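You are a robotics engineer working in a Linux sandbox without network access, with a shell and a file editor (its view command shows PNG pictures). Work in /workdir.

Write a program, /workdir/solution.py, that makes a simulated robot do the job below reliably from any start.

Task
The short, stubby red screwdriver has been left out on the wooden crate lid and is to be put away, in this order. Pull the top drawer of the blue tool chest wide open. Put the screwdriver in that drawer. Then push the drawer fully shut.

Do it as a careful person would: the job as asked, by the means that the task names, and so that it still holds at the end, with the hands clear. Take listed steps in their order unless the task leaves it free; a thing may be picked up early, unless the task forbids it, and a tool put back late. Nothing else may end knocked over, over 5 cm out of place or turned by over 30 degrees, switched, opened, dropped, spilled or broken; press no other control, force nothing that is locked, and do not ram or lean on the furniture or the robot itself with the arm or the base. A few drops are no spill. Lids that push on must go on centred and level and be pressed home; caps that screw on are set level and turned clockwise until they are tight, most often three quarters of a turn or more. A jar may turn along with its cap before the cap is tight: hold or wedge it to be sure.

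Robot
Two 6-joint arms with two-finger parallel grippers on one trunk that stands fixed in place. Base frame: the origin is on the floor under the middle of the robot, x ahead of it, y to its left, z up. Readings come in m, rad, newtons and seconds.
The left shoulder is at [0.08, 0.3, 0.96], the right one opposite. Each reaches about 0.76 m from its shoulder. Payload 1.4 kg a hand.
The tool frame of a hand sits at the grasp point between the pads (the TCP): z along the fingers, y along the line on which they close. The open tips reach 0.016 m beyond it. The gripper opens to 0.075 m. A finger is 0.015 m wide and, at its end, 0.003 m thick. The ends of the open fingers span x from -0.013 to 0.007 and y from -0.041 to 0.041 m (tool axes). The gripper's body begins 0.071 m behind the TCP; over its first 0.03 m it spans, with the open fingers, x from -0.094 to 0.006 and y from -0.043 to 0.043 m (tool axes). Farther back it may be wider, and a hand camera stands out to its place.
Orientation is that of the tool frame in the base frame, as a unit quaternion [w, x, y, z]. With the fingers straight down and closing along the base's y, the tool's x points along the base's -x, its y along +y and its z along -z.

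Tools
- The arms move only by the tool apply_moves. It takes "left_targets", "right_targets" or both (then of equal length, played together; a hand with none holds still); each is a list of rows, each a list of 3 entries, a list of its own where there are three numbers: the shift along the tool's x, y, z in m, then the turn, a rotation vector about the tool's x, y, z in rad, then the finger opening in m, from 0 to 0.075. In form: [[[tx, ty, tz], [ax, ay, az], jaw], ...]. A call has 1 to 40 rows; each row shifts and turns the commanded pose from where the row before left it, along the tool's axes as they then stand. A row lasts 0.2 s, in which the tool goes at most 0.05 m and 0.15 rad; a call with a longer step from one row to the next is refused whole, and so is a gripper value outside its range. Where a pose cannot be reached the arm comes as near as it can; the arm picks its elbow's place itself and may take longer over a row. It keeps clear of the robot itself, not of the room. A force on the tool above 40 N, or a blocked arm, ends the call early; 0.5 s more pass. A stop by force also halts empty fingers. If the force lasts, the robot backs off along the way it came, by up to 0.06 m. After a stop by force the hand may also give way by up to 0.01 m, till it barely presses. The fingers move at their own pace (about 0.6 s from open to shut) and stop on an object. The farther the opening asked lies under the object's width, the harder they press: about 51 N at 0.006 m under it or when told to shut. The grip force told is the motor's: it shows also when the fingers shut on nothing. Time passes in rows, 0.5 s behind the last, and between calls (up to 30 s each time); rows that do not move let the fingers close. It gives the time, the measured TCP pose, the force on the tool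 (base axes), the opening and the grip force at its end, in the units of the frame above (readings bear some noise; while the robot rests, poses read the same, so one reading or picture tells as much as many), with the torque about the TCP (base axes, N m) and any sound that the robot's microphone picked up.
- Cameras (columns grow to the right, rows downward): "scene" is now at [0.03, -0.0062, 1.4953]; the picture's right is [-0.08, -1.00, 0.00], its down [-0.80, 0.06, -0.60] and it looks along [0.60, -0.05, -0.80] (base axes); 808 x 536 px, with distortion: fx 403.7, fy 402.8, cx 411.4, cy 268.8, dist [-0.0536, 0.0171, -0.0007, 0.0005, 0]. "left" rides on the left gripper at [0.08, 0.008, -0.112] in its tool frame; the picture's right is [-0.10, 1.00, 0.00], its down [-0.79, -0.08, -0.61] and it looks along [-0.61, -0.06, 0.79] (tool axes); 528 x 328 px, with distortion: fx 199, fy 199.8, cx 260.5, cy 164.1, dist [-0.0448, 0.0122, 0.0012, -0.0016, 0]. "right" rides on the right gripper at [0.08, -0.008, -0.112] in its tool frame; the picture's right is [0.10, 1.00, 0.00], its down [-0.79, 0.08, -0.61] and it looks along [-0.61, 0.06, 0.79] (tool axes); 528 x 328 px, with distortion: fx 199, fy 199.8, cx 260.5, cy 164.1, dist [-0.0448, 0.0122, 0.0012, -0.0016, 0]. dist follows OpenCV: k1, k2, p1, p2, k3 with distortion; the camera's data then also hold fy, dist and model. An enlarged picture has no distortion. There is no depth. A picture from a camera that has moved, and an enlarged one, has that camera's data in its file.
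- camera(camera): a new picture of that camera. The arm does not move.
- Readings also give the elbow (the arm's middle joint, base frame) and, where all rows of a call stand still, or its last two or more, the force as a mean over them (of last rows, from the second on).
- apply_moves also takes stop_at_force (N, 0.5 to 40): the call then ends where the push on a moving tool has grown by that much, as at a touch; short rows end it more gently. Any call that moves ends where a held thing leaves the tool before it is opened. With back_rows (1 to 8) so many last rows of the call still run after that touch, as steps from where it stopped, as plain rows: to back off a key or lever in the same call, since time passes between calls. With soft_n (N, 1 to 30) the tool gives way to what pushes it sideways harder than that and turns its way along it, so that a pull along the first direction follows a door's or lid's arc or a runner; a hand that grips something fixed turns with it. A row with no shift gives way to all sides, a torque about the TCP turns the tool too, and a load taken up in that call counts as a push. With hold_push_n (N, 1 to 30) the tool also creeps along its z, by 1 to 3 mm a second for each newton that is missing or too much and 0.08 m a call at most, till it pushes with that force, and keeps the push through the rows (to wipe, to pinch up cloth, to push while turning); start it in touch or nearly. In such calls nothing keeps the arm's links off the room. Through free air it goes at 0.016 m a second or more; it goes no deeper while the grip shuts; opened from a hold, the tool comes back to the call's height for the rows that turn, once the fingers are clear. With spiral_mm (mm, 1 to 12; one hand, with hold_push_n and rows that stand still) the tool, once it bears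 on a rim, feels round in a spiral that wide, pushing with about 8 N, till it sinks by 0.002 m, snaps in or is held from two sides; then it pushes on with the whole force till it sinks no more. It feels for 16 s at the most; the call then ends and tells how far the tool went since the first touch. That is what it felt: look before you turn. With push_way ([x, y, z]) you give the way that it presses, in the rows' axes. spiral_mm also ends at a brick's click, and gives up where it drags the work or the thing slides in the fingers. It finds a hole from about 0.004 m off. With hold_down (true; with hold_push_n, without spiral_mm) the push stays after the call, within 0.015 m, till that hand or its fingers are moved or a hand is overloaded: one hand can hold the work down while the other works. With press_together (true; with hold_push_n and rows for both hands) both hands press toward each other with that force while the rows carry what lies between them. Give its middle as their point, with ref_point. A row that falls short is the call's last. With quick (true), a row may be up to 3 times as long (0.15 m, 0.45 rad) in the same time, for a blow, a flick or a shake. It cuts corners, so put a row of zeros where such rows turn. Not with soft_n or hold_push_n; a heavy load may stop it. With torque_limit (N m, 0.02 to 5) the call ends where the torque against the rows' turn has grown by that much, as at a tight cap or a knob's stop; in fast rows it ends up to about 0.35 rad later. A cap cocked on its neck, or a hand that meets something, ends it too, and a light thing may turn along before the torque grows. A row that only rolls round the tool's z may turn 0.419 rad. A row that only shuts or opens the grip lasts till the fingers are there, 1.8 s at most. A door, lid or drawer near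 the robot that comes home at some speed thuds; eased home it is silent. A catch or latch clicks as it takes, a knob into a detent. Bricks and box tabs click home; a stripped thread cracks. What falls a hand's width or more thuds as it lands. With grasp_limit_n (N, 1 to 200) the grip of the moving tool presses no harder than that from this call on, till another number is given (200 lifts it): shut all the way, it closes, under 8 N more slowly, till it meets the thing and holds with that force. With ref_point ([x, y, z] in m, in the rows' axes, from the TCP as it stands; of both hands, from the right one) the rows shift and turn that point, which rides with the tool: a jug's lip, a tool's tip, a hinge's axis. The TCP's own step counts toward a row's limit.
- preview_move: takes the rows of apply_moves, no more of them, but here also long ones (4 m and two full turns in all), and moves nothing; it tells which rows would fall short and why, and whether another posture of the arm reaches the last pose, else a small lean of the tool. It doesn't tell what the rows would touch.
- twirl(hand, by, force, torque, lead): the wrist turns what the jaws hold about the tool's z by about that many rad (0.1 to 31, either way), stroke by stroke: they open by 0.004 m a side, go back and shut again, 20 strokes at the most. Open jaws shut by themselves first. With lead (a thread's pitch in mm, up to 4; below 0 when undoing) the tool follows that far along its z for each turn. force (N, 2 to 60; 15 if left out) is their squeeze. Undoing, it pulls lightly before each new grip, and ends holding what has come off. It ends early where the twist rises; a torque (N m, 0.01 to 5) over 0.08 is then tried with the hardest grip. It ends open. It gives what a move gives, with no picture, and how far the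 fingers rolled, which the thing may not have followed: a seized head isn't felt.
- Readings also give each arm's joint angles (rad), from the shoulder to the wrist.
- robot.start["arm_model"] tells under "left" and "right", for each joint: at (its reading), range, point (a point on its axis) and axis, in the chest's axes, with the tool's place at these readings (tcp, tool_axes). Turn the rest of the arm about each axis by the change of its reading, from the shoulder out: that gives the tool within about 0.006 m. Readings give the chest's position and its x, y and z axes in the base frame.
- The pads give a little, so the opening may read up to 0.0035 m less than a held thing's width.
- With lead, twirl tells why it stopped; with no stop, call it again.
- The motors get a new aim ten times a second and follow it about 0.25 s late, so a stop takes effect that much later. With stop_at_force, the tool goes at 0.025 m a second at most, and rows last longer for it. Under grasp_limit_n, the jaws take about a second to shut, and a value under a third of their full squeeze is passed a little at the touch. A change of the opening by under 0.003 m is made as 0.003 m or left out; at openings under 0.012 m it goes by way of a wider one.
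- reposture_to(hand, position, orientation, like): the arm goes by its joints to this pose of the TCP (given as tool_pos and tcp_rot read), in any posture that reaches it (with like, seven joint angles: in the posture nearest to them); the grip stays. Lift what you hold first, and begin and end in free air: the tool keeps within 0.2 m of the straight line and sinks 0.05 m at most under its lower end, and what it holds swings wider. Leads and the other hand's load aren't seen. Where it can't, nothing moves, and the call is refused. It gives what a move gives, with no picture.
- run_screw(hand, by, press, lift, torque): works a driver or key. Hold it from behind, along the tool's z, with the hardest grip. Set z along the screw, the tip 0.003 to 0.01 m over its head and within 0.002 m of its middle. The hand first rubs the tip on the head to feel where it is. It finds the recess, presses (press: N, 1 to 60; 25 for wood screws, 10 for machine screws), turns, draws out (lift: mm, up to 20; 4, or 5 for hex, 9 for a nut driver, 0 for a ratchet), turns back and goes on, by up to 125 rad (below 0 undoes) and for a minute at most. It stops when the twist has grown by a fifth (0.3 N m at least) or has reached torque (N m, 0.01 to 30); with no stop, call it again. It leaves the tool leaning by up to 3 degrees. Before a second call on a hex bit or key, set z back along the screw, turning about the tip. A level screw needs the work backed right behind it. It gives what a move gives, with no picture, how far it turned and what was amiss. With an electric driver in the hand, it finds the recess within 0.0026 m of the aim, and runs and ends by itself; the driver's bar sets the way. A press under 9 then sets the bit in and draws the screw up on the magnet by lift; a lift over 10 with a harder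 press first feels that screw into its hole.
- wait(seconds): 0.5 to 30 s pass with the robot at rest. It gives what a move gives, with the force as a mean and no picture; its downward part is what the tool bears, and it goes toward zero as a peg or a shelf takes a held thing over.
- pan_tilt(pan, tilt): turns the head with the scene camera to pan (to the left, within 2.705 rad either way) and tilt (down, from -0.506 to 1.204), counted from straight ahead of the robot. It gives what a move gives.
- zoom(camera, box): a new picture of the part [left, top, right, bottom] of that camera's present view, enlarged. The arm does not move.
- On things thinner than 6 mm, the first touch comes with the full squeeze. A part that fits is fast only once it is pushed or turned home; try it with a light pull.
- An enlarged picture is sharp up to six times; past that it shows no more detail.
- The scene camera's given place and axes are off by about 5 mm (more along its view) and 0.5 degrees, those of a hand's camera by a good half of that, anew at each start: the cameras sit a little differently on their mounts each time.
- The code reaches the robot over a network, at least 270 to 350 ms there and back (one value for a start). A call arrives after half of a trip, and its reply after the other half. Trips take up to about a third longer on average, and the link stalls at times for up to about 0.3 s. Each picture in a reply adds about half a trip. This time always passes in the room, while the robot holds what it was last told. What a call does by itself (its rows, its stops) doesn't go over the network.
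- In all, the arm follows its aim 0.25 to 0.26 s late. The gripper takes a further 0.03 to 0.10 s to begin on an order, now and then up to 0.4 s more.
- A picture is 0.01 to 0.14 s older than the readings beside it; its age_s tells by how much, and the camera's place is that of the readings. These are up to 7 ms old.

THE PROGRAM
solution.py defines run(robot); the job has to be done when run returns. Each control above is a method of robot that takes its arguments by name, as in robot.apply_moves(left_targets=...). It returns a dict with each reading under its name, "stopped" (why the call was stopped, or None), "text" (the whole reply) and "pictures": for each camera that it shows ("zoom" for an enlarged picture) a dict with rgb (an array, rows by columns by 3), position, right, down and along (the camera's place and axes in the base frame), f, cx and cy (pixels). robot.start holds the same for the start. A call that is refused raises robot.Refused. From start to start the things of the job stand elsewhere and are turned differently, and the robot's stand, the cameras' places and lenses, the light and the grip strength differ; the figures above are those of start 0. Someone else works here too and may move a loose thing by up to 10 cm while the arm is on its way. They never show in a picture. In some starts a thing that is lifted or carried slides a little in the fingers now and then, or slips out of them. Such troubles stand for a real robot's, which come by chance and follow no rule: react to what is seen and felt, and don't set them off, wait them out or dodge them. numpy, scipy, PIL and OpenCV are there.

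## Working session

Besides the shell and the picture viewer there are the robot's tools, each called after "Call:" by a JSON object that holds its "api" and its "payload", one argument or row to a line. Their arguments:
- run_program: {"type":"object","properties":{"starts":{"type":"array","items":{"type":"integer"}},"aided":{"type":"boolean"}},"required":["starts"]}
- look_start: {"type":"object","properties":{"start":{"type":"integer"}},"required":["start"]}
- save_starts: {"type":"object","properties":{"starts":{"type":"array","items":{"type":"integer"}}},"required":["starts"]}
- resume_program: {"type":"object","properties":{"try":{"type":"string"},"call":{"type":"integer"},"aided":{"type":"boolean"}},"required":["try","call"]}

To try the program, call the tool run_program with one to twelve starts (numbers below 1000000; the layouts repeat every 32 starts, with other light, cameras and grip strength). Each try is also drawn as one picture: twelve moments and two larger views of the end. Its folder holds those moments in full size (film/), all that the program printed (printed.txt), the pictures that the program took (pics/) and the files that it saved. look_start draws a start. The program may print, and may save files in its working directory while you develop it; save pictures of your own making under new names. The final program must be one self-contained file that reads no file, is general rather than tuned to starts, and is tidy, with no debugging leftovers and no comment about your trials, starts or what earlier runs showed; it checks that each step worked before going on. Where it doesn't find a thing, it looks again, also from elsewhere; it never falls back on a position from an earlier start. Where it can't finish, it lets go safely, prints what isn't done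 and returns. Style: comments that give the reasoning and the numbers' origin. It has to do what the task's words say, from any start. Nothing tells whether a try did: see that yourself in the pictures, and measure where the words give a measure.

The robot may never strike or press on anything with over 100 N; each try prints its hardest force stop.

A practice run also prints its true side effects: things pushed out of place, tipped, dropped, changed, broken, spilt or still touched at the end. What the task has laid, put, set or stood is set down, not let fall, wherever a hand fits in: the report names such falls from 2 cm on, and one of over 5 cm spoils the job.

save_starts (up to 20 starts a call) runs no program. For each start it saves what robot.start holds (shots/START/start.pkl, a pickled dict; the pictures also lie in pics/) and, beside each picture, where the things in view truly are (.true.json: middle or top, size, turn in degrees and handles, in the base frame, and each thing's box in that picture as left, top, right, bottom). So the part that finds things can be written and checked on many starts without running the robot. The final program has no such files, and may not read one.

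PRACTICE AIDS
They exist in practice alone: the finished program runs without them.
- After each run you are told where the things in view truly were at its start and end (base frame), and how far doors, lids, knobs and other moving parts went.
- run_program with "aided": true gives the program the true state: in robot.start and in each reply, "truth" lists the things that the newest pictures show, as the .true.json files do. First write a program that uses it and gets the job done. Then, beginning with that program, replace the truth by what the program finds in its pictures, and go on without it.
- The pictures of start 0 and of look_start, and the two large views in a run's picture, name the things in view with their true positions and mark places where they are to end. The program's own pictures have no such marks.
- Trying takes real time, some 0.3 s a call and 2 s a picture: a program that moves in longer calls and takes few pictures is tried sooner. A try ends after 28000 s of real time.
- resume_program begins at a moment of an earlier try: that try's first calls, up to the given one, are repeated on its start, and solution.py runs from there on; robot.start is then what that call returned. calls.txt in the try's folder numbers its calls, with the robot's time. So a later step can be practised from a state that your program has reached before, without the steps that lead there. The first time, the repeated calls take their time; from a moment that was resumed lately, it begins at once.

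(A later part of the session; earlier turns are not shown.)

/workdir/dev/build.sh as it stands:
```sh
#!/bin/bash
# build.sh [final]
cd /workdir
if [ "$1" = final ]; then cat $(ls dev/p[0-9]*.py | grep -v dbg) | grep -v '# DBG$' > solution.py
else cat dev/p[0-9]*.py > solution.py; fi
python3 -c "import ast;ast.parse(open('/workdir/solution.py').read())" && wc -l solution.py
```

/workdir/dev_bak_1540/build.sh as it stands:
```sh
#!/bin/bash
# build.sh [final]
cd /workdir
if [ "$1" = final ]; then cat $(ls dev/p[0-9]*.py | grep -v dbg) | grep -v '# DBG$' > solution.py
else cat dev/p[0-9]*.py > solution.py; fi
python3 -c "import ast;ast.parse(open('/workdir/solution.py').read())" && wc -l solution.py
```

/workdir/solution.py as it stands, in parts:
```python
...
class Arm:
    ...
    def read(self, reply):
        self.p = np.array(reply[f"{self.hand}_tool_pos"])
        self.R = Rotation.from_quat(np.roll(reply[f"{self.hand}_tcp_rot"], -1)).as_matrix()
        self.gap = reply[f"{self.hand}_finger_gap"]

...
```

```bash
cd /workdir; sed -n 830,1300p solution.py
```

```text
    """The right hand works the drawer and holds it while the left one fetches."""

    def __init__(self, robot):
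        self.robot = robot
        self.left, self.right = Arm(robot, "left"), Arm(robot, "right")
        # The room is mostly grey, and the gripper's body fills the bottom of its camera's view.
        first = robot.start["pictures"]
        self.cast = {hand: colour_cast(first[hand]["rgb"][-60:]) for hand in ("left", "right")}
        self.cast["scene"] = colour_cast(first["scene"]["rgb"])
        self.chest = None
        self.chest_view = None  # how the head saw the chest, and where its shut pull showed
        self.shut_at = None     # the right TCP on the pull of the shut drawer
        self.grasp = None       # by which the screwdriver was last taken
        self.missed = []        # the tool axes of grasps that failed where it lies now
        self.sag = 0.0          # how far the outstretched left hand hangs below its readings
        self.to_do = ["open the drawer", "put the screwdriver in", "shut the drawer"]

    # ---- looking

    def picture(self, camera, pan=None, tilt=None):
        if pan is not None:
            self.robot.pan_tilt(pan=pan, tilt=tilt)
        return balanced(self.robot.camera(camera=camera)["pictures"][camera], self.cast[camera])

    def enlarged(self, camera, pic, place, radius):
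        """A new picture of what lies within a radius of a place that `pic` shows."""
        size = np.array(pic["rgb"].shape[1::-1])
        across_view = 2 * radius * pic["f"] / max((place - pic["position"]) @ pic["along"], 0.05)
        half = size / 2 * np.clip(across_view / size[1], 1 / 6, 1)  # sharp up to six times
        middle = np.clip(project(pic, place), half, size - half)
        box = np.r_[middle - half, middle + half].round().astype(int).tolist()
        reply = self.robot.zoom(camera=camera, box=box)
        return balanced(reply["pictures"]["zoom"], self.cast[camera])

    def park(self, arm, heading, floor=0.0):
        """Fold an arm in, toward a heading and low enough for the head to see past it."""
        shoulder = np.array([*arm.kinematics.base[:2], 0.95])
        arm.travel(shoulder + 0.34 * level(heading), aim(heading, np.radians(45)), floor)

    def see_chest(self, parked, pan, tilt):
        self.park(self.right, parked)
        pic = self.picture("scene", pan, tilt)
        rough = spot_chest(pic)
        return rough and measure_chest(self.enlarged("scene", pic, rough.pull, 0.27), rough)

    def find_chest(self):
        for view in ((0, -0.3, 0.7), (-0.3, -0.5, 0.6), (-0.3, 0.1, 0.6)):
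            chest = self.see_chest(*view)
            if chest and abs(chest.pull[2] - PULL_HEIGHT) < 0.035:
                self.chest_view = view, chest.pull
                self.chest = Chest(np.array([*chest.pull[:2], PULL_HEIGHT]), chest.heading)
                return
        raise Unfinished("the tool chest's top drawer was not found")

    def views_of_lid(self):
        """Pictures of the lid, one at a time: the head's, with the left arm out of its
        way on either side, and then the left hand's from above."""
        arm = self.left
        for parked, floor, pan in ((1.05, OVER_LID, 0.55), (-0.1, OVER_RIM, 0.8)):
            self.park(arm, parked, floor)
            yield "scene", self.picture("scene", pan, 0.85)
        for heading in (0.1, 0.6):
            over = np.array([*arm.kinematics.base[:2], 1.0]) + 0.5 * level(heading)
            arm.travel(over, aim(heading, np.radians(65)), OVER_RIM)
            yield "left", self.picture("left")

    def find_screwdriver(self):
        lid = np.array([*self.left.kinematics.base[:2], PANEL + AXIS_HEIGHT])
        for camera, pic in self.views_of_lid():
            for spot in red_spots(pic, lid, 0.85)[:5]:  # a little more than the arm's reach
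                close = self.enlarged(camera, pic, spot, 0.09)
                thing = fit_screwdriver(close, spot, [lying(a) for a in ALL_WAYS], LYING)
                if thing:
                    return thing
        raise Unfinished("the screwdriver was not found on the lid")

    def see_close(self, expected, radius, freedom=FREE):
        """The screwdriver near its expected pose as the left hand's camera sees it, or None.

        Here its size in the picture gives the range, so this pose is relative to the hand
        and free of the errors in the arm's readings.
        """
        close = self.enlarged("left", self.picture("left"), expected.grip, 0.05 + radius)
        attitudes = [turn(UP, a) @ expected.axes for a in (0, -0.4, 0.4)]
        thing = fit_screwdriver(close, expected.grip, attitudes, freedom)
        return thing if thing and np.linalg.norm(thing.grip - expected.grip) < radius else None

    # ---- the drawer

    def drawn_out(self):
        return (self.shut_at - self.right.p) @ self.chest.inward

    def has_pull(self):
        return self.right.jaw == 0 and 0.018 < self.right.gap < 0.036  # the strip is 26 mm high

    def pinch_pull(self, out):
        """Take the pull of the drawer that stands about this far out."""
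        arm, inward = self.right, self.chest.inward
        p, R = plan_pinch(arm.kinematics, self.chest)
        face = p + (FACE_BEHIND - 0.02 - out) * inward  # the tips reach 2 cm past the TCP
        arm.set_jaws(0.06)
        arm.travel(face - min(0.08, TRAVEL + 0.04 - out) * inward, R)
        if self.shut_at is None:
            # Out here the hand can be 25 mm off its readings: more than the jaws have to spare.
            face[2] += lip_offset(self.picture("right"), self.chest)
        else:
            face[2] = self.shut_at[2]
        arm.play([(face - 0.04 * inward, R)], step=0.01)
        arm.step_to(face - 0.025 * inward)
        arm.feel_along(inward, face, 2)
        # The tips shouldn't scrape the paint. Over an open drawer the upper one meets
        # nothing, and leads the lower one by 12 mm.
        arm.shift((-0.016 if out > 0.012 else -0.004) * inward)
        arm.set_jaws(0)
        return self.has_pull()

    def let_go_of_pull(self):
        """Open the right hand and back off, as far as the arm can fold."""
        arm = self.right
        arm.set_jaws(0.06)
        room = TRAVEL + 0.04 - (self.chest.pull - arm.p) @ self.chest.inward
        arm.shift(-np.clip(room, 0.04, 0.07) * self.chest.inward, step=0.01)

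    def slide_drawer(self, out):
        """Move the pinched drawer to its stop, which is about this far out."""
        arm = self.right
        way = self.chest.inward * (1 if out < TRAVEL / 2 else -1)
        stop = self.shut_at - out * self.chest.inward
        for short in (0.05, 0.015):  # the runners take 5 to 15 N
            if self.has_pull() and (stop - arm.p) @ way > short:
                arm.shift(((stop - arm.p) @ way - short) * way, step=0.015)
        if self.has_pull():
            arm.feel_along(way, stop, 3)  # the runners can stick for one step

    def open_drawer(self):
        out = 0
        for _ in range(4):
            if self.pinch_pull(out):
                if self.shut_at is None:
                    self.shut_at = self.right.p
                self.slide_drawer(TRAVEL)
                if self.has_pull() and self.drawn_out() > TRAVEL - 0.02:
                    self.right.shift(0.004 * self.chest.inward)  # ease off the stop
                    return
                out = max(self.drawn_out(), 0)
            self.let_go_of_pull()
            if self.shut_at is None:
                self.find_chest()
        raise Unfinished("the drawer could not be pulled open")

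    def shut_drawer(self):
        """Push the drawer home, let go, and see that it stays there. From the same view
        as at first, the shut pull shows within 2 mm of the same place."""
        view, shut_pull = self.chest_view
        out = self.drawn_out()
        for _ in range(3):
            if self.has_pull() or self.pinch_pull(out):
                self.slide_drawer(0)
            out = self.drawn_out()
            self.let_go_of_pull()
            seen = self.see_chest(*view)
            if seen:
                out = (shut_pull - seen.pull) @ self.chest.inward
            if out < 0.004:
                return
        raise Unfinished("the drawer could not be pushed fully shut")

    # ---- the screwdriver

    def hover_over(self, thing, plan):
        """Bring the hand to the start of a grasp or stroke. Gives the screwdriver as seen
        from there, or None if it isn't where it was expected."""
        arm = self.left
        arm.jaw = plan.gap
        far = np.linalg.norm(plan.hover - arm.p) > 0.08
        arm.travel(plan.hover, plan.R, OVER_LID if far else PANEL + BATTEN + 0.01)
        return self.see_close(thing, 0.05)

    def draw_nearer(self, thing):
        """One stroke, which brings the screwdriver some 25 mm toward the shoulder."""
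        arm = self.left
        # The head's view may be 2 cm off, so it is the hand's that tells what is in reach.
        inward = unit((arm.kinematics.base - thing.grip) * [1, 1, 0])
        nearer = Screwdriver(thing.grip + 0.025 * inward, thing.axes)
        stroke = plan_stroke(arm.kinematics, thing) or plan_stroke(arm.kinematics, nearer)
        if stroke:
            thing = self.hover_over(thing, stroke)
            if thing is None:
                return
            stroke = plan_stroke(arm.kinematics, thing)
        if stroke is None:
            raise Unfinished("the screwdriver lies out of reach")
        arm.play([(stroke.touch + 0.03 * UP + 0.015 * stroke.back, stroke.R)], step=0.01)
        arm.step_to(stroke.touch + 0.02 * UP + 0.005 * stroke.back)
        arm.step_to(stroke.touch + 0.01 * UP)
        touched = arm.feel_down(stroke.touch)
        if touched:
            arm.shift(STROKE * stroke.way, step=0.004)
        arm.shift(0.07 * UP, step=0.01)

    def close_on(self, thing, grasp):
        """Lower the open fingers round the screwdriver till they touch the lid, and shut
        them. Gives its pose in the tool frame if they have it."""
        arm, self.grasp = self.left, grasp
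        arm.jaw = grasp.gap
        above = grasp.touch + 0.010 * grasp.back
        arm.play([(grasp.hover, grasp.R), (above + 0.025 * grasp.back, grasp.R)], step=0.01)
        for back in (0.012, 0):
            arm.step_to(above + back * grasp.back)
        # A finger may land on a batten. Moved aside by the jaws' play and 14 mm more, it
        # pushes the screwdriver off the batten and finds room beside it. The way toward
        # the lid's middle is tried first.
        side = unit(grasp.R[:, 1] * [1, 1, 0]) * np.copysign(1, grasp.R[:, 1] @ [1, 1, 0])
        push, missing = (grasp.gap - grasp.width) / 2 + 0.014, np.zeros(3)
        for way in (0, 1, -1):
            if way:
                aside = arm.p + (missing @ side + way * push) * side
                arm.play([(arm.p, grasp.R), (aside, grasp.R)], step=0.004)
                arm.shift((aside - arm.p) @ side * side, step=0.004)  # makes up for the lag
            touched = arm.feel_down(grasp.touch)
            thing = self.see_close(thing, 0.04 if way else 0.02)
            if not (touched and thing):
                return None
            wanted = Grasp(thing, *grasp.choice)
            missing = wanted.touch - arm.p
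            if missing[2] < -0.03:  # taller than a batten, and perhaps loose
                return None
            if missing[2] > -0.012:
                break
        self.sag = np.clip(wanted.surface - PANEL, 0, 0.02)
        if np.linalg.norm(missing[:2]) > 0.006:
            arm.shift(missing * [1, 1, 0], step=0.004)  # the tips slide the rest of the way
        # Upright fingers shut just clear of the lid. Tilted ones have to follow it down as
        # they shut, and so have any that still stand too high.
        rise = grasp.p[2] - grasp.touch[2] + missing[2] * (missing[2] < -0.008)
        if rise > 0.002:
            arm.rise(rise)
        elif rise < -0.002:
            arm.shift((rise - CREEP) * UP)
        arm.set_jaws(0)
        # Caught 30 degrees askew between the pads' edges, it is up to 14 mm wider.
        if arm.holding() and -0.008 < arm.gap - grasp.width < 0.016:
            return thing.relative_to(arm.p, arm.R).between_pads()
        return None

    def lift_off(self, grasp):
        arm = self.left
        arm.play([(arm.p + by, grasp.R) for by in (0.008 * UP, HOVER * grasp.back)], step=0.01)

    def pick_up(self, thing, grasp):
        """Lift the screwdriver and give its pose in the hand, or None if it isn't there."""
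        arm = self.left
        held = self.close_on(thing, grasp)
        if held is None:
            self.missed.append(grasp.R)
        else:
            self.lift_off(grasp)
            held = self.see_in_hand(held)
            if held is None or (held.depth() > -0.003 and arm.gap > grasp.width - 0.003):
                return held
            # The tips have it above its widest part, and would squeeze it out on the way.
            # So it goes back on the lid; a sinking hand trails its command by 8 mm.
            height = lowest(arm.load, arm.p, arm.R) - grasp.surface + 0.008
            arm.play([(arm.p - height / grasp.back[2] * grasp.back, grasp.R)], step=0.004)
        arm.play([(arm.p, grasp.R)])  # takes off the push before the fingers open
        arm.set_jaws(grasp.gap)
        self.lift_off(grasp)
        return None

    def reach_for(self, thing):
        """One attempt at the screwdriver: gives its pose in the hand, or None. The grasp is
        planned anew from the hand's own view, till the hand already stands before it."""
        arm = self.left
        grasp = plan_grasp(arm.kinematics, thing, self.missed)
        for _ in range(3):
            if grasp is None or len(self.missed) > 1:  # too far, or something is in the way
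                self.missed = []
                self.draw_nearer(thing)
                return None
            thing = self.hover_over(thing, grasp)
            if thing is None:
                self.missed.append(grasp.R)
                return None
            grasp = plan_grasp(arm.kinematics, thing, self.missed, arm.R)
            if (grasp and np.linalg.norm(grasp.hover - arm.p) < 0.035
                    and angle_between(grasp.R, arm.R) < 0.3):
                return self.pick_up(thing, grasp)
        return None

    def see_in_hand(self, expected):
        """The screwdriver's pose in the tool frame, or None if the fingers are empty."""
        arm = self.left
        if not arm.holding():
            return None
        seen = self.see_close(expected.carried_to(arm.p, arm.R), 0.03, HELD)
        held = seen.relative_to(arm.p, arm.R).between_pads() if seen else expected
        arm.load = held.rings().reshape(-1, 3)
        return held

    def set_down(self, p, R, back):
        """From some way `back`, lower the screwdriver till it touches near this tool pose,
        let go and return. It stays in the hand if nothing is felt, or if that comes so
        early that it can only be the rim."""
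        arm = self.left
        start, above = arm.command, p + 0.010 * UP
        arm.play([(above + 0.05 * back, R)], step=0.01)
        for distance in (0.03, 0.015, 0):
            arm.step_to(above + distance * back)
        # Held by the shaft, it may swivel in the fingers till their tips land, 3 cm lower.
        touched = arm.feel_down(p - 0.03 * UP)
        if touched and arm.p[2] - p[2] < 0.025:
            arm.shift(3 * CREEP * UP)  # takes off the push, but doesn't lift
            arm.set_jaws(min(arm.gap + RELEASE - 0.033, WIDE))
        arm.play([(above, R), start], step=0.01)

    def stow(self, held):
        """Carry the screwdriver over and lay it in the drawer, unless it slips out before."""
        arm, margin = self.left, 0.0
        for _ in range(6):
            landing, merit = plan_stow(arm.kinematics, held, self.chest, self.drawn_out(), margin)
            if merit < -0.02:
                raise Unfinished("the drawer's floor is out of reach")
            p = landing.p + self.sag * UP
            arrived = arm.travel(p + ENTRY * landing.back, landing.R, OVER_RIM)
            before, held = held, self.see_in_hand(held)
            # If it has slid in the fingers, it needs a new plan.
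            if arrived and held and np.abs(held.rings() - before.rings()).max() < 0.012:
                self.set_down(p, landing.R, landing.back)
                margin += 0.01
            if not arm.holding():
                return
        raise Unfinished("the screwdriver could not be set down in the drawer")

    def shows_in_drawer(self, pic):
        middle = self.chest.pull + (0.2 - self.drawn_out()) * self.chest.inward
        middle[2] = DRAWER_FLOOR + AXIS_HEIGHT
        for spot in red_spots(pic, middle, 0.4):
            x, y, _ = (spot - middle) @ self.chest.axes
            if abs(x) < 0.18 and abs(y) < INSIDE_HALF_WIDTH + 0.01:
                return True
        return False

    def lies_in_drawer(self):
        """Whether the left hand, from where it is, or else the head sees the screwdriver
        on the open drawer's floor. The left arm ends clear of the drawer."""
        if self.left.jaw == 0:
            self.left.set_jaws(WIDE)
        by_hand = self.picture("left")
        self.park(self.left, 0.5, OVER_RIM)
        return (self.shows_in_drawer(by_hand)
                or self.shows_in_drawer(self.picture("scene", -0.15, 0.9)))

    def put_in(self):
        thing = None
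        for _ in range(16):
            before, thing = thing, self.find_screwdriver()
            if before and np.linalg.norm(thing.grip - before.grip) > 0.03:
                self.missed = []
            held = self.reach_for(thing)
            if held:
                self.stow(held)
                if self.lies_in_drawer():
                    return
        raise Unfinished("the screwdriver could not be picked up and carried over")

    def work(self):
        self.park(self.left, 1.05, OVER_LID)
        self.find_chest()
        for step in (self.open_drawer, self.put_in, self.shut_drawer):
            step()
            self.to_do.pop(0)

    def let_go(self):
        """Free both hands. A screwdriver still held goes back to where it was taken."""
        if self.right.jaw == 0:
            self.let_go_of_pull()
        if self.left.holding():
            self.left.travel(self.grasp.hover, self.grasp.R, OVER_RIM)
            self.set_down(self.grasp.p, self.grasp.R, self.grasp.back)
        self.park(self.left, 0.5, OVER_RIM)


def run(robot):
    job = Job(robot)
    try:
        job.work()
        print("The screwdriver is in the top drawer, and the drawer is shut.")
    except (Unfinished, robot.Refused) as trouble:
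        print(f"Not done: {', '.join(job.to_do)} ({trouble}).")
        with suppress(robot.Refused):
            job.let_go()
```

```bash
cd /workdir; tail -c 200 dev/p05_const.py | cat -A | tail -3; head -3 dev/p10_geom.py | cat -A | cut -c1-100; awk 'length>100{print FILENAME": "FNR}' solution.py; python3 -m pyflakes solution.py 2>&1 | head; python3 - <<'E'
import ast,re
s=open('/workdir/solution.py').read()
t=ast.parse(s)
names=set()
for n in ast.walk(t):
    if isinstance(n,(ast.FunctionDef,ast.ClassDef)): names.add(n.name)
    if isinstance(n,ast.Name) and isinstance(n.ctx,ast.Store): names.add(n.id)
    if isinstance(n,ast.Attribute) and isinstance(n.ctx,ast.Store): names.add(n.attr)
for n in sorted(names):
    if len(re.findall(r'\b'+re.escape(n)+r'\b',s))<2: print('unused',n)
# function-local unused
for f in ast.walk(t):
    if isinstance(f,ast.FunctionDef):
        st={n.id for n in ast.walk(f) if isinstance(n,ast.Name) and isinstance(n.ctx,ast.Store)}|{a.arg for a in f.args.args}
        ld={n.id for n in ast.walk(f) if isinstance(n,ast.Name) and isinstance(n.ctx,ast.Load)}
        for x in st-ld-{'_','self'}: print(f.name,x)
E
grep -n -i -E 'dbg|debug|trial|start [0-9]|run [0-9]|open\(|pickle|truth' solution.py
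```

```text
# and an outstretched hand can hang 40 mm below its command.$
OVER_LID, OVER_RIM = PANEL + 0.085, FRONT_TOP + 0.045$
ALL_WAYS = np.radians(np.arange(0, 360, 15))$
# ---------------------------------------------------------------- geometry$
$
UP = np.array([0.0, 0.0, 1.0])$
python3.13: No module named pyflakes
unused run
587:        self.play([self.command] * 4)  # they take 0.6 s and may start 0.5 s late
```

```bash
cd /workdir; printf '\n\n' >> dev/p05_const.py; dev/build.sh final; sed -n 56,66p solution.py; cp -r dev dev_bak_1600; cp solution.py solution_final_1600.py; md5sum solution.py
```

```text
1222 solution.py
HOVER = 0.06            # from here the hand's camera sees the whole screwdriver
CREEP = 0.003           # one step when feeling; about 1 N downward on these soft joints
STROKE = 0.055          # of a finger on the handle, which rolls half as far
ENTRY = 0.15            # the straight way into the drawer
# Heights that a travelling hand keeps above. The clutter on the lid is up to 45 mm high,
# and an outstretched hand can hang 40 mm below its command.
OVER_LID, OVER_RIM = PANEL + 0.085, FRONT_TOP + 0.045
ALL_WAYS = np.radians(np.arange(0, 360, 15))


# ---------------------------------------------------------------- geometry
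4848392bcd907973e59ef20e2ebcba64  solution.py
```

Call:
{"api": "run_program", "payload": {
  "starts": [384,385,386,387,388,389,390,391,392,393,394,395]
}}

```text
start 384: the program ran to its end; ended at 157 s after 88 calls; force stops 0; side effects: none; picture: runs/033_start384/film.png
truly, at the start (base frame, m): top tool chest drawer middle [0.961, -0.36, 0.872], slid to 0.0 (shut 0.0, open 0.375); stubby screwdriver middle [0.67, 0.364, 0.816], turned -82.0 degrees; adjustable spanner middle [0.64, 0.639, 0.808], turned -65.0 degrees; steel parts dish middle [0.78, 0.509, 0.821], turned -90.0 degrees
truly, at the end (base frame, m): top tool chest drawer middle [0.961, -0.36, 0.872], slid to 0.0001 (shut 0.0, open 0.375); stubby screwdriver middle [0.972, -0.119, 0.869], turned -102.0 degrees; adjustable spanner middle [0.64, 0.639, 0.808], turned -65.0 degrees; steel parts dish middle [0.78, 0.509, 0.821], turned -90.0 degrees
truly, parts that move: top tool chest drawer slides from 0 (shut) to 375 (open) mm: 0 at the start, 0 to 375 on the way, 0.1 at the end; second tool chest drawer slides from 0 (shut) to 375 (open) mm: 0 at the start, 0 to 0 on the way, 0 at the end; third tool chest drawer slides from 0 (shut) to 375 (open) mm: 0 at the start, 0 to 0 on the way, 0 at the end; fourth tool chest drawer slides from 0 (shut) to 375 (open) mm: 0 at the start, 0 to 0 on the way, 0 at the end; bronze bush slides from 0 (shut) to 12 (open) mm: 0 at the start, 0 to 0 on the way, 0 at the end; press button slides from 0 (shut) to 6 (open) mm: -0 at the start, -0 to -0 on the way, -0 at the end; press ram slides from 0 (shut) to 60 (open) mm: -0 at the start, -0 to -0 on the way, -0 at the end
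The screwdriver is in the top drawer, and the drawer is shut.

start 385: the program ran to its end; ended at 154 s after 92 calls; force stops 0; side effects: none; picture: runs/033_start385/film.png
truly, at the start (base frame, m): top tool chest drawer middle [0.961, -0.21, 0.872], slid to 0.0 (shut 0.0, open 0.375); stubby screwdriver middle [0.725, 0.391, 0.816], turned 13.0 degrees
truly, at the end (base frame, m): top tool chest drawer middle [0.961, -0.21, 0.872], slid to 0.0001 (shut 0.0, open 0.375); stubby screwdriver middle [0.936, -0.141, 0.868], turned -71.0 degrees
truly, parts that move: top tool chest drawer slides from 0 (shut) to 375 (open) mm: 0 at the start, 0 to 375 on the way, 0.1 at the end; second tool chest drawer slides from 0 (shut) to 375 (open) mm: 0 at the start, 0 to 0 on the way, 0 at the end; third tool chest drawer slides from 0 (shut) to 375 (open) mm: 0 at the start, 0 to 0 on the way, 0 at the end; fourth tool chest drawer slides from 0 (shut) to 375 (open) mm: 0 at the start, 0 to 0 on the way, 0 at the end; bronze bush slides from 0 (shut) to 12 (open) mm: 0 at the start, 0 to 0 on the way, 0 at the end; press ram slides from 0 (shut) to 60 (open) mm: -0 at the start, -0 to -0 on the way, -0 at the end; press button slides from 0 (shut) to 6 (open) mm: -0 at the start, -0 to -0 on the way, -0 at the end
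The screwdriver is in the top drawer, and the drawer is shut.

start 386: the program ran to its end; ended at 199 s after 122 calls; force stops 0; side effects: none; picture: runs/033_start386/film.png
truly, at the start (base frame, m): top tool chest drawer middle [0.961, -0.26, 0.872], slid to 0.0 (shut 0.0, open 0.375); stubby screwdriver middle [0.685, 0.384, 0.816], turned -96.0 degrees
truly, at the end (base frame, m): top tool chest drawer middle [0.961, -0.26, 0.872], slid to 0.0001 (shut 0.0, open 0.375); stubby screwdriver middle [0.974, -0.039, 0.869], turned -103.0 degrees; adjustable spanner middle [0.64, 0.734, 0.808], turned -65.0 degrees
truly, parts that move: top tool chest drawer slides from 0 (shut) to 375 (open) mm: 0 at the start, 0 to 375 on the way, 0.1 at the end; second tool chest drawer slides from 0 (shut) to 375 (open) mm: 0 at the start, 0 to 0 on the way, 0 at the end; third tool chest drawer slides from 0 (shut) to 375 (open) mm: 0 at the start, 0 to 0 on the way, 0 at the end; fourth tool chest drawer slides from 0 (shut) to 375 (open) mm: 0 at the start, 0 to 0 on the way, 0 at the end; bronze bush slides from 0 (shut) to 12 (open) mm: 0 at the start, 0 to 0 on the way, 0 at the end; press button slides from 0 (shut) to 6 (open) mm: -0 at the start, -0 to -0 on the way, -0 at the end; press ram slides from 0 (shut) to 60 (open) mm: -0 at the start, -0 to -0 on the way, -0 at the end
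The screwdriver is in the top drawer, and the drawer is shut.

start 387: the program ran to its end; ended at 170 s after 101 calls; force stops 0; side effects: none; picture: runs/033_start387/film.png
truly, at the start (base frame, m): top tool chest drawer middle [0.961, -0.26, 0.872], slid to 0.0 (shut 0.0, open 0.375); stubby screwdriver middle [0.66, 0.424, 0.816], turned 139.0 degrees
truly, at the end (base frame, m): top tool chest drawer middle [0.961, -0.26, 0.872], slid to 0.0003 (shut 0.0, open 0.375); stubby screwdriver middle [0.997, -0.119, 0.868], turned -136.0 degrees; rag middle [0.399, 0.87, 0.829], its own corners [[0.413, 0.878, 0.818], [0.494, 0.811, 0.821], [0.348, 0.777, 0.855], [0.314, 0.928, 0.821]], 50% lying open
truly, parts that move: top tool chest drawer slides from 0 (shut) to 375 (open) mm: 0 at the start, 0 to 375 on the way, 0.3 at the end; second tool chest drawer slides from 0 (shut) to 375 (open) mm: 0 at the start, 0 to 0 on the way, 0 at the end; third tool chest drawer slides from 0 (shut) to 375 (open) mm: 0 at the start, 0 to 0 on the way, 0 at the end; fourth tool chest drawer slides from 0 (shut) to 375 (open) mm: 0 at the start, 0 to 0 on the way, 0 at the end; bronze bush slides from 0 (shut) to 12 (open) mm: 0 at the start, 0 to 0 on the way, 0 at the end; press button slides from 0 (shut) to 6 (open) mm: -0 at the start, -0 to -0 on the way, -0 at the end; press ram slides from 0 (shut) to 60 (open) mm: -0 at the start, -0 to -0 on the way, -0 at the end
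The screwdriver is in the top drawer, and the drawer is shut.

start 388: the program ran to its end; ended at 177 s after 100 calls; force stops 0; side effects: none; picture: runs/033_start388/film.png
truly, at the start (base frame, m): top tool chest drawer middle [0.961, -0.36, 0.872], slid to 0.0 (shut 0.0, open 0.375); stubby screwdriver middle [0.699, 0.373, 0.816], turned -106.0 degrees; adjustable spanner middle [0.64, 0.65, 0.808], turned -65.0 degrees; steel parts dish middle [0.78, 0.52, 0.821], turned -90.0 degrees
truly, at the end (base frame, m): top tool chest drawer middle [0.961, -0.36, 0.872], slid to 0.0003 (shut 0.0, open 0.375); stubby screwdriver middle [0.948, -0.128, 0.869], turned 103.0 degrees; adjustable spanner middle [0.64, 0.65, 0.808], turned -65.0 degrees; steel parts dish middle [0.78, 0.52, 0.821], turned -90.0 degrees
truly, parts that move: top tool chest drawer slides from 0 (shut) to 375 (open) mm: 0 at the start, 0 to 375 on the way, 0.3 at the end; second tool chest drawer slides from 0 (shut) to 375 (open) mm: 0 at the start, 0 to 0 on the way, 0 at the end; third tool chest drawer slides from 0 (shut) to 375 (open) mm: 0 at the start, 0 to 0 on the way, 0 at the end; fourth tool chest drawer slides from 0 (shut) to 375 (open) mm: 0 at the start, 0 to 0 on the way, 0 at the end; bronze bush slides from 0 (shut) to 12 (open) mm: 0 at the start, 0 to 0 on the way, 0 at the end; press button slides from 0 (shut) to 6 (open) mm: -0 at the start, -0 to -0 on the way, -0 at the end; press ram slides from 0 (shut) to 60 (open) mm: -0 at the start, -0 to -0 on the way, -0 at the end; pressure knob turns from 0 (shut) to 270 (open) degrees: 0 at the start, 0 to 0 on the way, 0 at the end
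The screwdriver is in the top drawer, and the drawer is shut.

start 389: the program ran to its end; ended at 159 s after 93 calls; force stops 0; side effects: none; picture: runs/033_start389/film.png
truly, at the start (base frame, m): top tool chest drawer middle [0.961, -0.26, 0.872], slid to 0.0 (shut 0.0, open 0.375); stubby screwdriver middle [0.625, 0.488, 0.816], turned -145.0 degrees
truly, at the end (base frame, m): top tool chest drawer middle [0.961, -0.26, 0.872], slid to 0.0001 (shut 0.0, open 0.375); stubby screwdriver middle [0.991, -0.031, 0.868], turned 82.0 degrees; adjustable spanner middle [0.64, 0.676, 0.808], turned -65.0 degrees
truly, parts that move: top tool chest drawer slides from 0 (shut) to 375 (open) mm: 0 at the start, 0 to 375 on the way, 0.1 at the end; second tool chest drawer slides from 0 (shut) to 375 (open) mm: 0 at the start, 0 to 0 on the way, 0 at the end; third tool chest drawer slides from 0 (shut) to 375 (open) mm: 0 at the start, 0 to 0 on the way, 0 at the end; fourth tool chest drawer slides from 0 (shut) to 375 (open) mm: 0 at the start, 0 to 0 on the way, 0 at the end; bronze bush slides from 0 (shut) to 12 (open) mm: 0 at the start, 0 to 0 on the way, 0 at the end; press button slides from 0 (shut) to 6 (open) mm: -0 at the start, -0 to -0 on the way, -0 at the end; press ram slides from 0 (shut) to 60 (open) mm: -0 at the start, -0 to -0 on the way, -0 at the end
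The screwdriver is in the top drawer, and the drawer is shut.

start 390: the program ran to its end; ended at 181 s after 101 calls; force stops 1, the hardest at 40 N; side effects: none; picture: runs/033_start390/film.png
truly, at the start (base frame, m): top tool chest drawer middle [0.961, -0.36, 0.872], slid to 0.0 (shut 0.0, open 0.375); adjustable spanner middle [0.64, 0.647, 0.808], turned -65.0 degrees; steel parts dish middle [0.78, 0.517, 0.821], turned -90.0 degrees
truly, at the end (base frame, m): top tool chest drawer middle [0.961, -0.36, 0.872], slid to 0.0004 (shut 0.0, open 0.375); stubby screwdriver middle [0.983, -0.16, 0.868], turned -140.0 degrees; adjustable spanner middle [0.64, 0.647, 0.808], turned -65.0 degrees; steel parts dish middle [0.78, 0.517, 0.821], turned -90.0 degrees
truly, parts that move: top tool chest drawer slides from 0 (shut) to 375 (open) mm: 0 at the start, 0 to 375 on the way, 0.4 at the end; second tool chest drawer slides from 0 (shut) to 375 (open) mm: 0 at the start, 0 to 0 on the way, 0 at the end; third tool chest drawer slides from 0 (shut) to 375 (open) mm: 0 at the start, 0 to 0 on the way, 0 at the end; fourth tool chest drawer slides from 0 (shut) to 375 (open) mm: 0 at the start, 0 to 0 on the way, 0 at the end; bronze bush slides from 0 (shut) to 12 (open) mm: 0 at the start, 0 to 0 on the way, 0 at the end; press button slides from 0 (shut) to 6 (open) mm: -0 at the start, -0 to -0 on the way, -0 at the end; press ram slides from 0 (shut) to 60 (open) mm: -0 at the start, -0 to -0 on the way, -0 at the end
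The screwdriver is in the top drawer, and the drawer is shut.

start 391: the program ran to its end; ended at 164 s after 97 calls; force stops 0; side effects: none; picture: runs/033_start391/film.png
truly, at the start (base frame, m): top tool chest drawer middle [0.911, -0.21, 0.872], slid to 0.0 (shut 0.0, open 0.375); stubby screwdriver middle [0.614, 0.485, 0.816], turned -112.0 degrees; bronze bush middle [0.8, 0.45, 0.832], slid to 0.0 (shut 0.0, open 0.012); rod gland middle [0.8, 0.45, 0.815], turned -90.0 degrees
truly, at the end (base frame, m): top tool chest drawer middle [0.911, -0.21, 0.872], slid to 0.0 (shut 0.0, open 0.375); stubby screwdriver middle [0.965, 0.016, 0.869], turned -169.0 degrees; nut driver middle [0.835, -0.212, 0.975], turned -91.0 degrees; steel parts dish middle [0.73, 0.664, 0.821], turned -90.0 degrees; bronze bush middle [0.8, 0.45, 0.832], slid to 0.0 (shut 0.0, open 0.012)
truly, parts that move: top tool chest drawer slides from 0 (shut) to 375 (open) mm: 0 at the start, 0 to 375 on the way, 0 at the end; bronze bush slides from 0 (shut) to 12 (open) mm: 0 at the start, 0 to 0 on the way, 0 at the end; second tool chest drawer slides from 0 (shut) to 375 (open) mm: 0 at the start, 0 to 0 on the way, 0 at the end; third tool chest drawer slides from 0 (shut) to 375 (open) mm: 0 at the start, 0 to 0 on the way, 0 at the end; fourth tool chest drawer slides from 0 (shut) to 375 (open) mm: 0 at the start, 0 to 0 on the way, 0 at the end; press button slides from 0 (shut) to 6 (open) mm: -0 at the start, -0 to -0 on the way, -0 at the end; press ram slides from 0 (shut) to 60 (open) mm: -0 at the start, -0 to -0 on the way, -0 at the end
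The screwdriver is in the top drawer, and the drawer is shut.

start 392: the program ran to its end; ended at 170 s after 100 calls; force stops 0; side effects: none; picture: runs/033_start392/film.png
truly, at the start (base frame, m): top tool chest drawer middle [0.911, -0.26, 0.872], slid to 0.0 (shut 0.0, open 0.375); stubby screwdriver middle [0.639, 0.349, 0.816], turned -125.0 degrees; bronze bush middle [0.8, 0.4, 0.832], slid to 0.0 (shut 0.0, open 0.012); rod gland middle [0.8, 0.4, 0.815], turned -90.0 degrees
truly, at the end (base frame, m): top tool chest drawer middle [0.911, -0.26, 0.872], slid to 0.0 (shut 0.0, open 0.375); stubby screwdriver middle [0.91, -0.086, 0.868], turned 113.0 degrees; nut driver middle [0.835, -0.262, 0.975], turned -91.0 degrees
truly, parts that move: top tool chest drawer slides from 0 (shut) to 375 (open) mm: 0 at the start, 0 to 375 on the way, 0 at the end; bronze bush slides from 0 (shut) to 12 (open) mm: 0 at the start, 0 to 0 on the way, 0 at the end; second tool chest drawer slides from 0 (shut) to 375 (open) mm: 0 at the start, 0 to 0 on the way, 0 at the end; third tool chest drawer slides from 0 (shut) to 375 (open) mm: 0 at the start, 0 to 0 on the way, 0 at the end; fourth tool chest drawer slides from 0 (shut) to 375 (open) mm: 0 at the start, 0 to 0 on the way, 0 at the end; press ram slides from 0 (shut) to 60 (open) mm: -0 at the start, -0 to -0 on the way, -0 at the end; press button slides from 0 (shut) to 6 (open) mm: -0 at the start, -0 to -0 on the way, -0 at the end
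The screwdriver is in the top drawer, and the drawer is shut.

start 393: the program ran to its end; ended at 156 s after 95 calls; force stops 0; side effects: none; picture: runs/033_start393/film.png
truly, at the start (base frame, m): top tool chest drawer middle [0.961, -0.21, 0.872], slid to 0.0 (shut 0.0, open 0.375); stubby screwdriver middle [0.662, 0.521, 0.816], turned 137.0 degrees
truly, at the end (base frame, m): top tool chest drawer middle [0.961, -0.21, 0.872], slid to 0.0001 (shut 0.0, open 0.375); stubby screwdriver middle [0.983, -0.074, 0.869], turned -165.0 degrees
truly, parts that move: top tool chest drawer slides from 0 (shut) to 375 (open) mm: 0 at the start, 0 to 375 on the way, 0.1 at the end; second tool chest drawer slides from 0 (shut) to 375 (open) mm: 0 at the start, 0 to 0 on the way, 0 at the end; third tool chest drawer slides from 0 (shut) to 375 (open) mm: 0 at the start, 0 to 0 on the way, 0 at the end; fourth tool chest drawer slides from 0 (shut) to 375 (open) mm: 0 at the start, 0 to 0 on the way, 0 at the end; bronze bush slides from 0 (shut) to 12 (open) mm: 0 at the start, 0 to 0 on the way, 0 at the end; press button slides from 0 (shut) to 6 (open) mm: -0 at the start, -0 to -0 on the way, -0 at the end; press ram slides from 0 (shut) to 60 (open) mm: -0 at the start, -0 to -0 on the way, -0 at the end
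The screwdriver is in the top drawer, and the drawer is shut.

start 394: the program ran to its end; ended at 151 s after 88 calls; force stops 0; side effects: none; picture: runs/033_start394/film.png
truly, at the start (base frame, m): top tool chest drawer middle [0.961, -0.26, 0.872], slid to 0.0 (shut 0.0, open 0.375); stubby screwdriver middle [0.642, 0.374, 0.816], turned -66.0 degrees
truly, at the end (base frame, m): top tool chest drawer middle [0.961, -0.26, 0.872], slid to 0.0001 (shut 0.0, open 0.375); stubby screwdriver middle [0.977, -0.044, 0.869], turned -90.0 degrees
truly, parts that move: top tool chest drawer slides from 0 (shut) to 375 (open) mm: 0 at the start, 0 to 375 on the way, 0.1 at the end; second tool chest drawer slides from 0 (shut) to 375 (open) mm: 0 at the start, 0 to 0 on the way, 0 at the end; third tool chest drawer slides from 0 (shut) to 375 (open) mm: 0 at the start, 0 to 0 on the way, 0 at the end; fourth tool chest drawer slides from 0 (shut) to 375 (open) mm: 0 at the start, 0 to 0 on the way, 0 at the end; bronze bush slides from 0 (shut) to 12 (open) mm: 0 at the start, 0 to 0 on the way, 0 at the end; press button slides from 0 (shut) to 6 (open) mm: -0 at the start, -0 to -0 on the way, -0 at the end; press ram slides from 0 (shut) to 60 (open) mm: -0 at the start, -0 to -0 on the way, -0 at the end
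The screwdriver is in the top drawer, and the drawer is shut.

start 395: the program ran to its end; ended at 155 s after 93 calls; force stops 0; side effects: none; picture: runs/033_start395/film.png
truly, at the start (base frame, m): top tool chest drawer middle [0.961, -0.26, 0.872], slid to 0.0 (shut 0.0, open 0.375); stubby screwdriver middle [0.728, 0.403, 0.816], turned 8.0 degrees; adjustable spanner middle [0.64, 0.675, 0.808], turned -65.0 degrees
truly, at the end (base frame, m): top tool chest drawer middle [0.961, -0.26, 0.872], slid to 0.0001 (shut 0.0, open 0.375); stubby screwdriver middle [0.982, -0.034, 0.868], turned -71.0 degrees; adjustable spanner middle [0.64, 0.675, 0.808], turned -65.0 degrees; steel parts dish middle [0.78, 0.545, 0.821], turned -90.0 degrees
truly, parts that move: top tool chest drawer slides from 0 (shut) to 375 (open) mm: 0 at the start, 0 to 375 on the way, 0.1 at the end; second tool chest drawer slides from 0 (shut) to 375 (open) mm: 0 at the start, 0 to 0 on the way, 0 at the end; third tool chest drawer slides from 0 (shut) to 375 (open) mm: 0 at the start, 0 to 0 on the way, 0 at the end; fourth tool chest drawer slides from 0 (shut) to 375 (open) mm: 0 at the start, 0 to 0 on the way, 0 at the end; bronze bush slides from 0 (shut) to 12 (open) mm: 0 at the start, 0 to 0 on the way, 0 at the end; press button slides from 0 (shut) to 6 (open) mm: -0 at the start, -0 to -0 on the way, -0 at the end; press ram slides from 0 (shut) to 60 (open) mm: -0 at the start, -0 to -0 on the way, -0 at the end
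The screwdriver is in the top drawer, and the drawer is shut.
```

```bash
cd /workdir; ls runs/033_start390; cut -c1-220 runs/033_start390/calls.txt | sed -n 30,101p
```

```text
calls.txt
film
film.png
pics
printed.txt
solution.py
30 49.0 s apply_moves
31 54.3 s apply_moves
32 55.9 s apply_moves
33 57.1 s apply_moves
34 58.2 s apply_moves
35 59.3 s apply_moves
36 60.4 s apply_moves
37 61.5 s apply_moves
38 62.6 s apply_moves
39 63.8 s apply_moves
40 64.8 s apply_moves
41 66.0 s apply_moves
42 67.1 s apply_moves
43 68.3 s apply_moves
44 69.4 s apply_moves
45 71.0 s apply_moves
46 72.9 s pan_tilt
47 73.3 s camera
48 73.9 s zoom
49 82.0 s apply_moves
50 82.3 s camera
51 82.9 s zoom
52 85.4 s apply_moves
53 86.8 s apply_moves
54 88.2 s apply_moves
55 89.3 s apply_moves
56 90.4 s apply_moves
57 91.6 s apply_moves
58 92.7 s apply_moves
59 93.8 s apply_moves
60 94.9 s apply_moves
61 96.0 s apply_moves
62 97.1 s apply_moves
63 98.3 s apply_moves
64 98.7 s camera
65 99.4 s zoom
66 101.1 s apply_moves
67 103.0 s apply_moves
68 105.8 s apply_moves
69 106.2 s camera
70 106.8 s zoom
71 119.1 s apply_moves
72 122.8 s apply_moves
73 123.2 s camera
74 123.7 s zoom
75 127.2 s apply_moves
76 128.8 s apply_moves
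77 130.1 s apply_moves
78 131.4 s apply_moves
79 132.6 s apply_moves
80 133.9 s apply_moves
81 135.0 s apply_moves
82 136.2 s apply_moves
83 137.3 s apply_moves
84 139.2 s apply_moves
85 142.1 s apply_moves
86 142.5 s camera
87 151.5 s apply_moves
88 157.0 s apply_moves
89 158.7 s apply_moves
90 159.9 s apply_moves
91 160.9 s apply_moves
92 162.0 s apply_moves
93 163.4 s apply_moves
94 164.8 s apply_moves
95 166.1 s apply_moves
96 168.1 s apply_moves
97 170.3 s apply_moves
98 176.9 s apply_moves
99 178.8 s pan_tilt
100 179.3 s camera
101 180.3 s zoom
```

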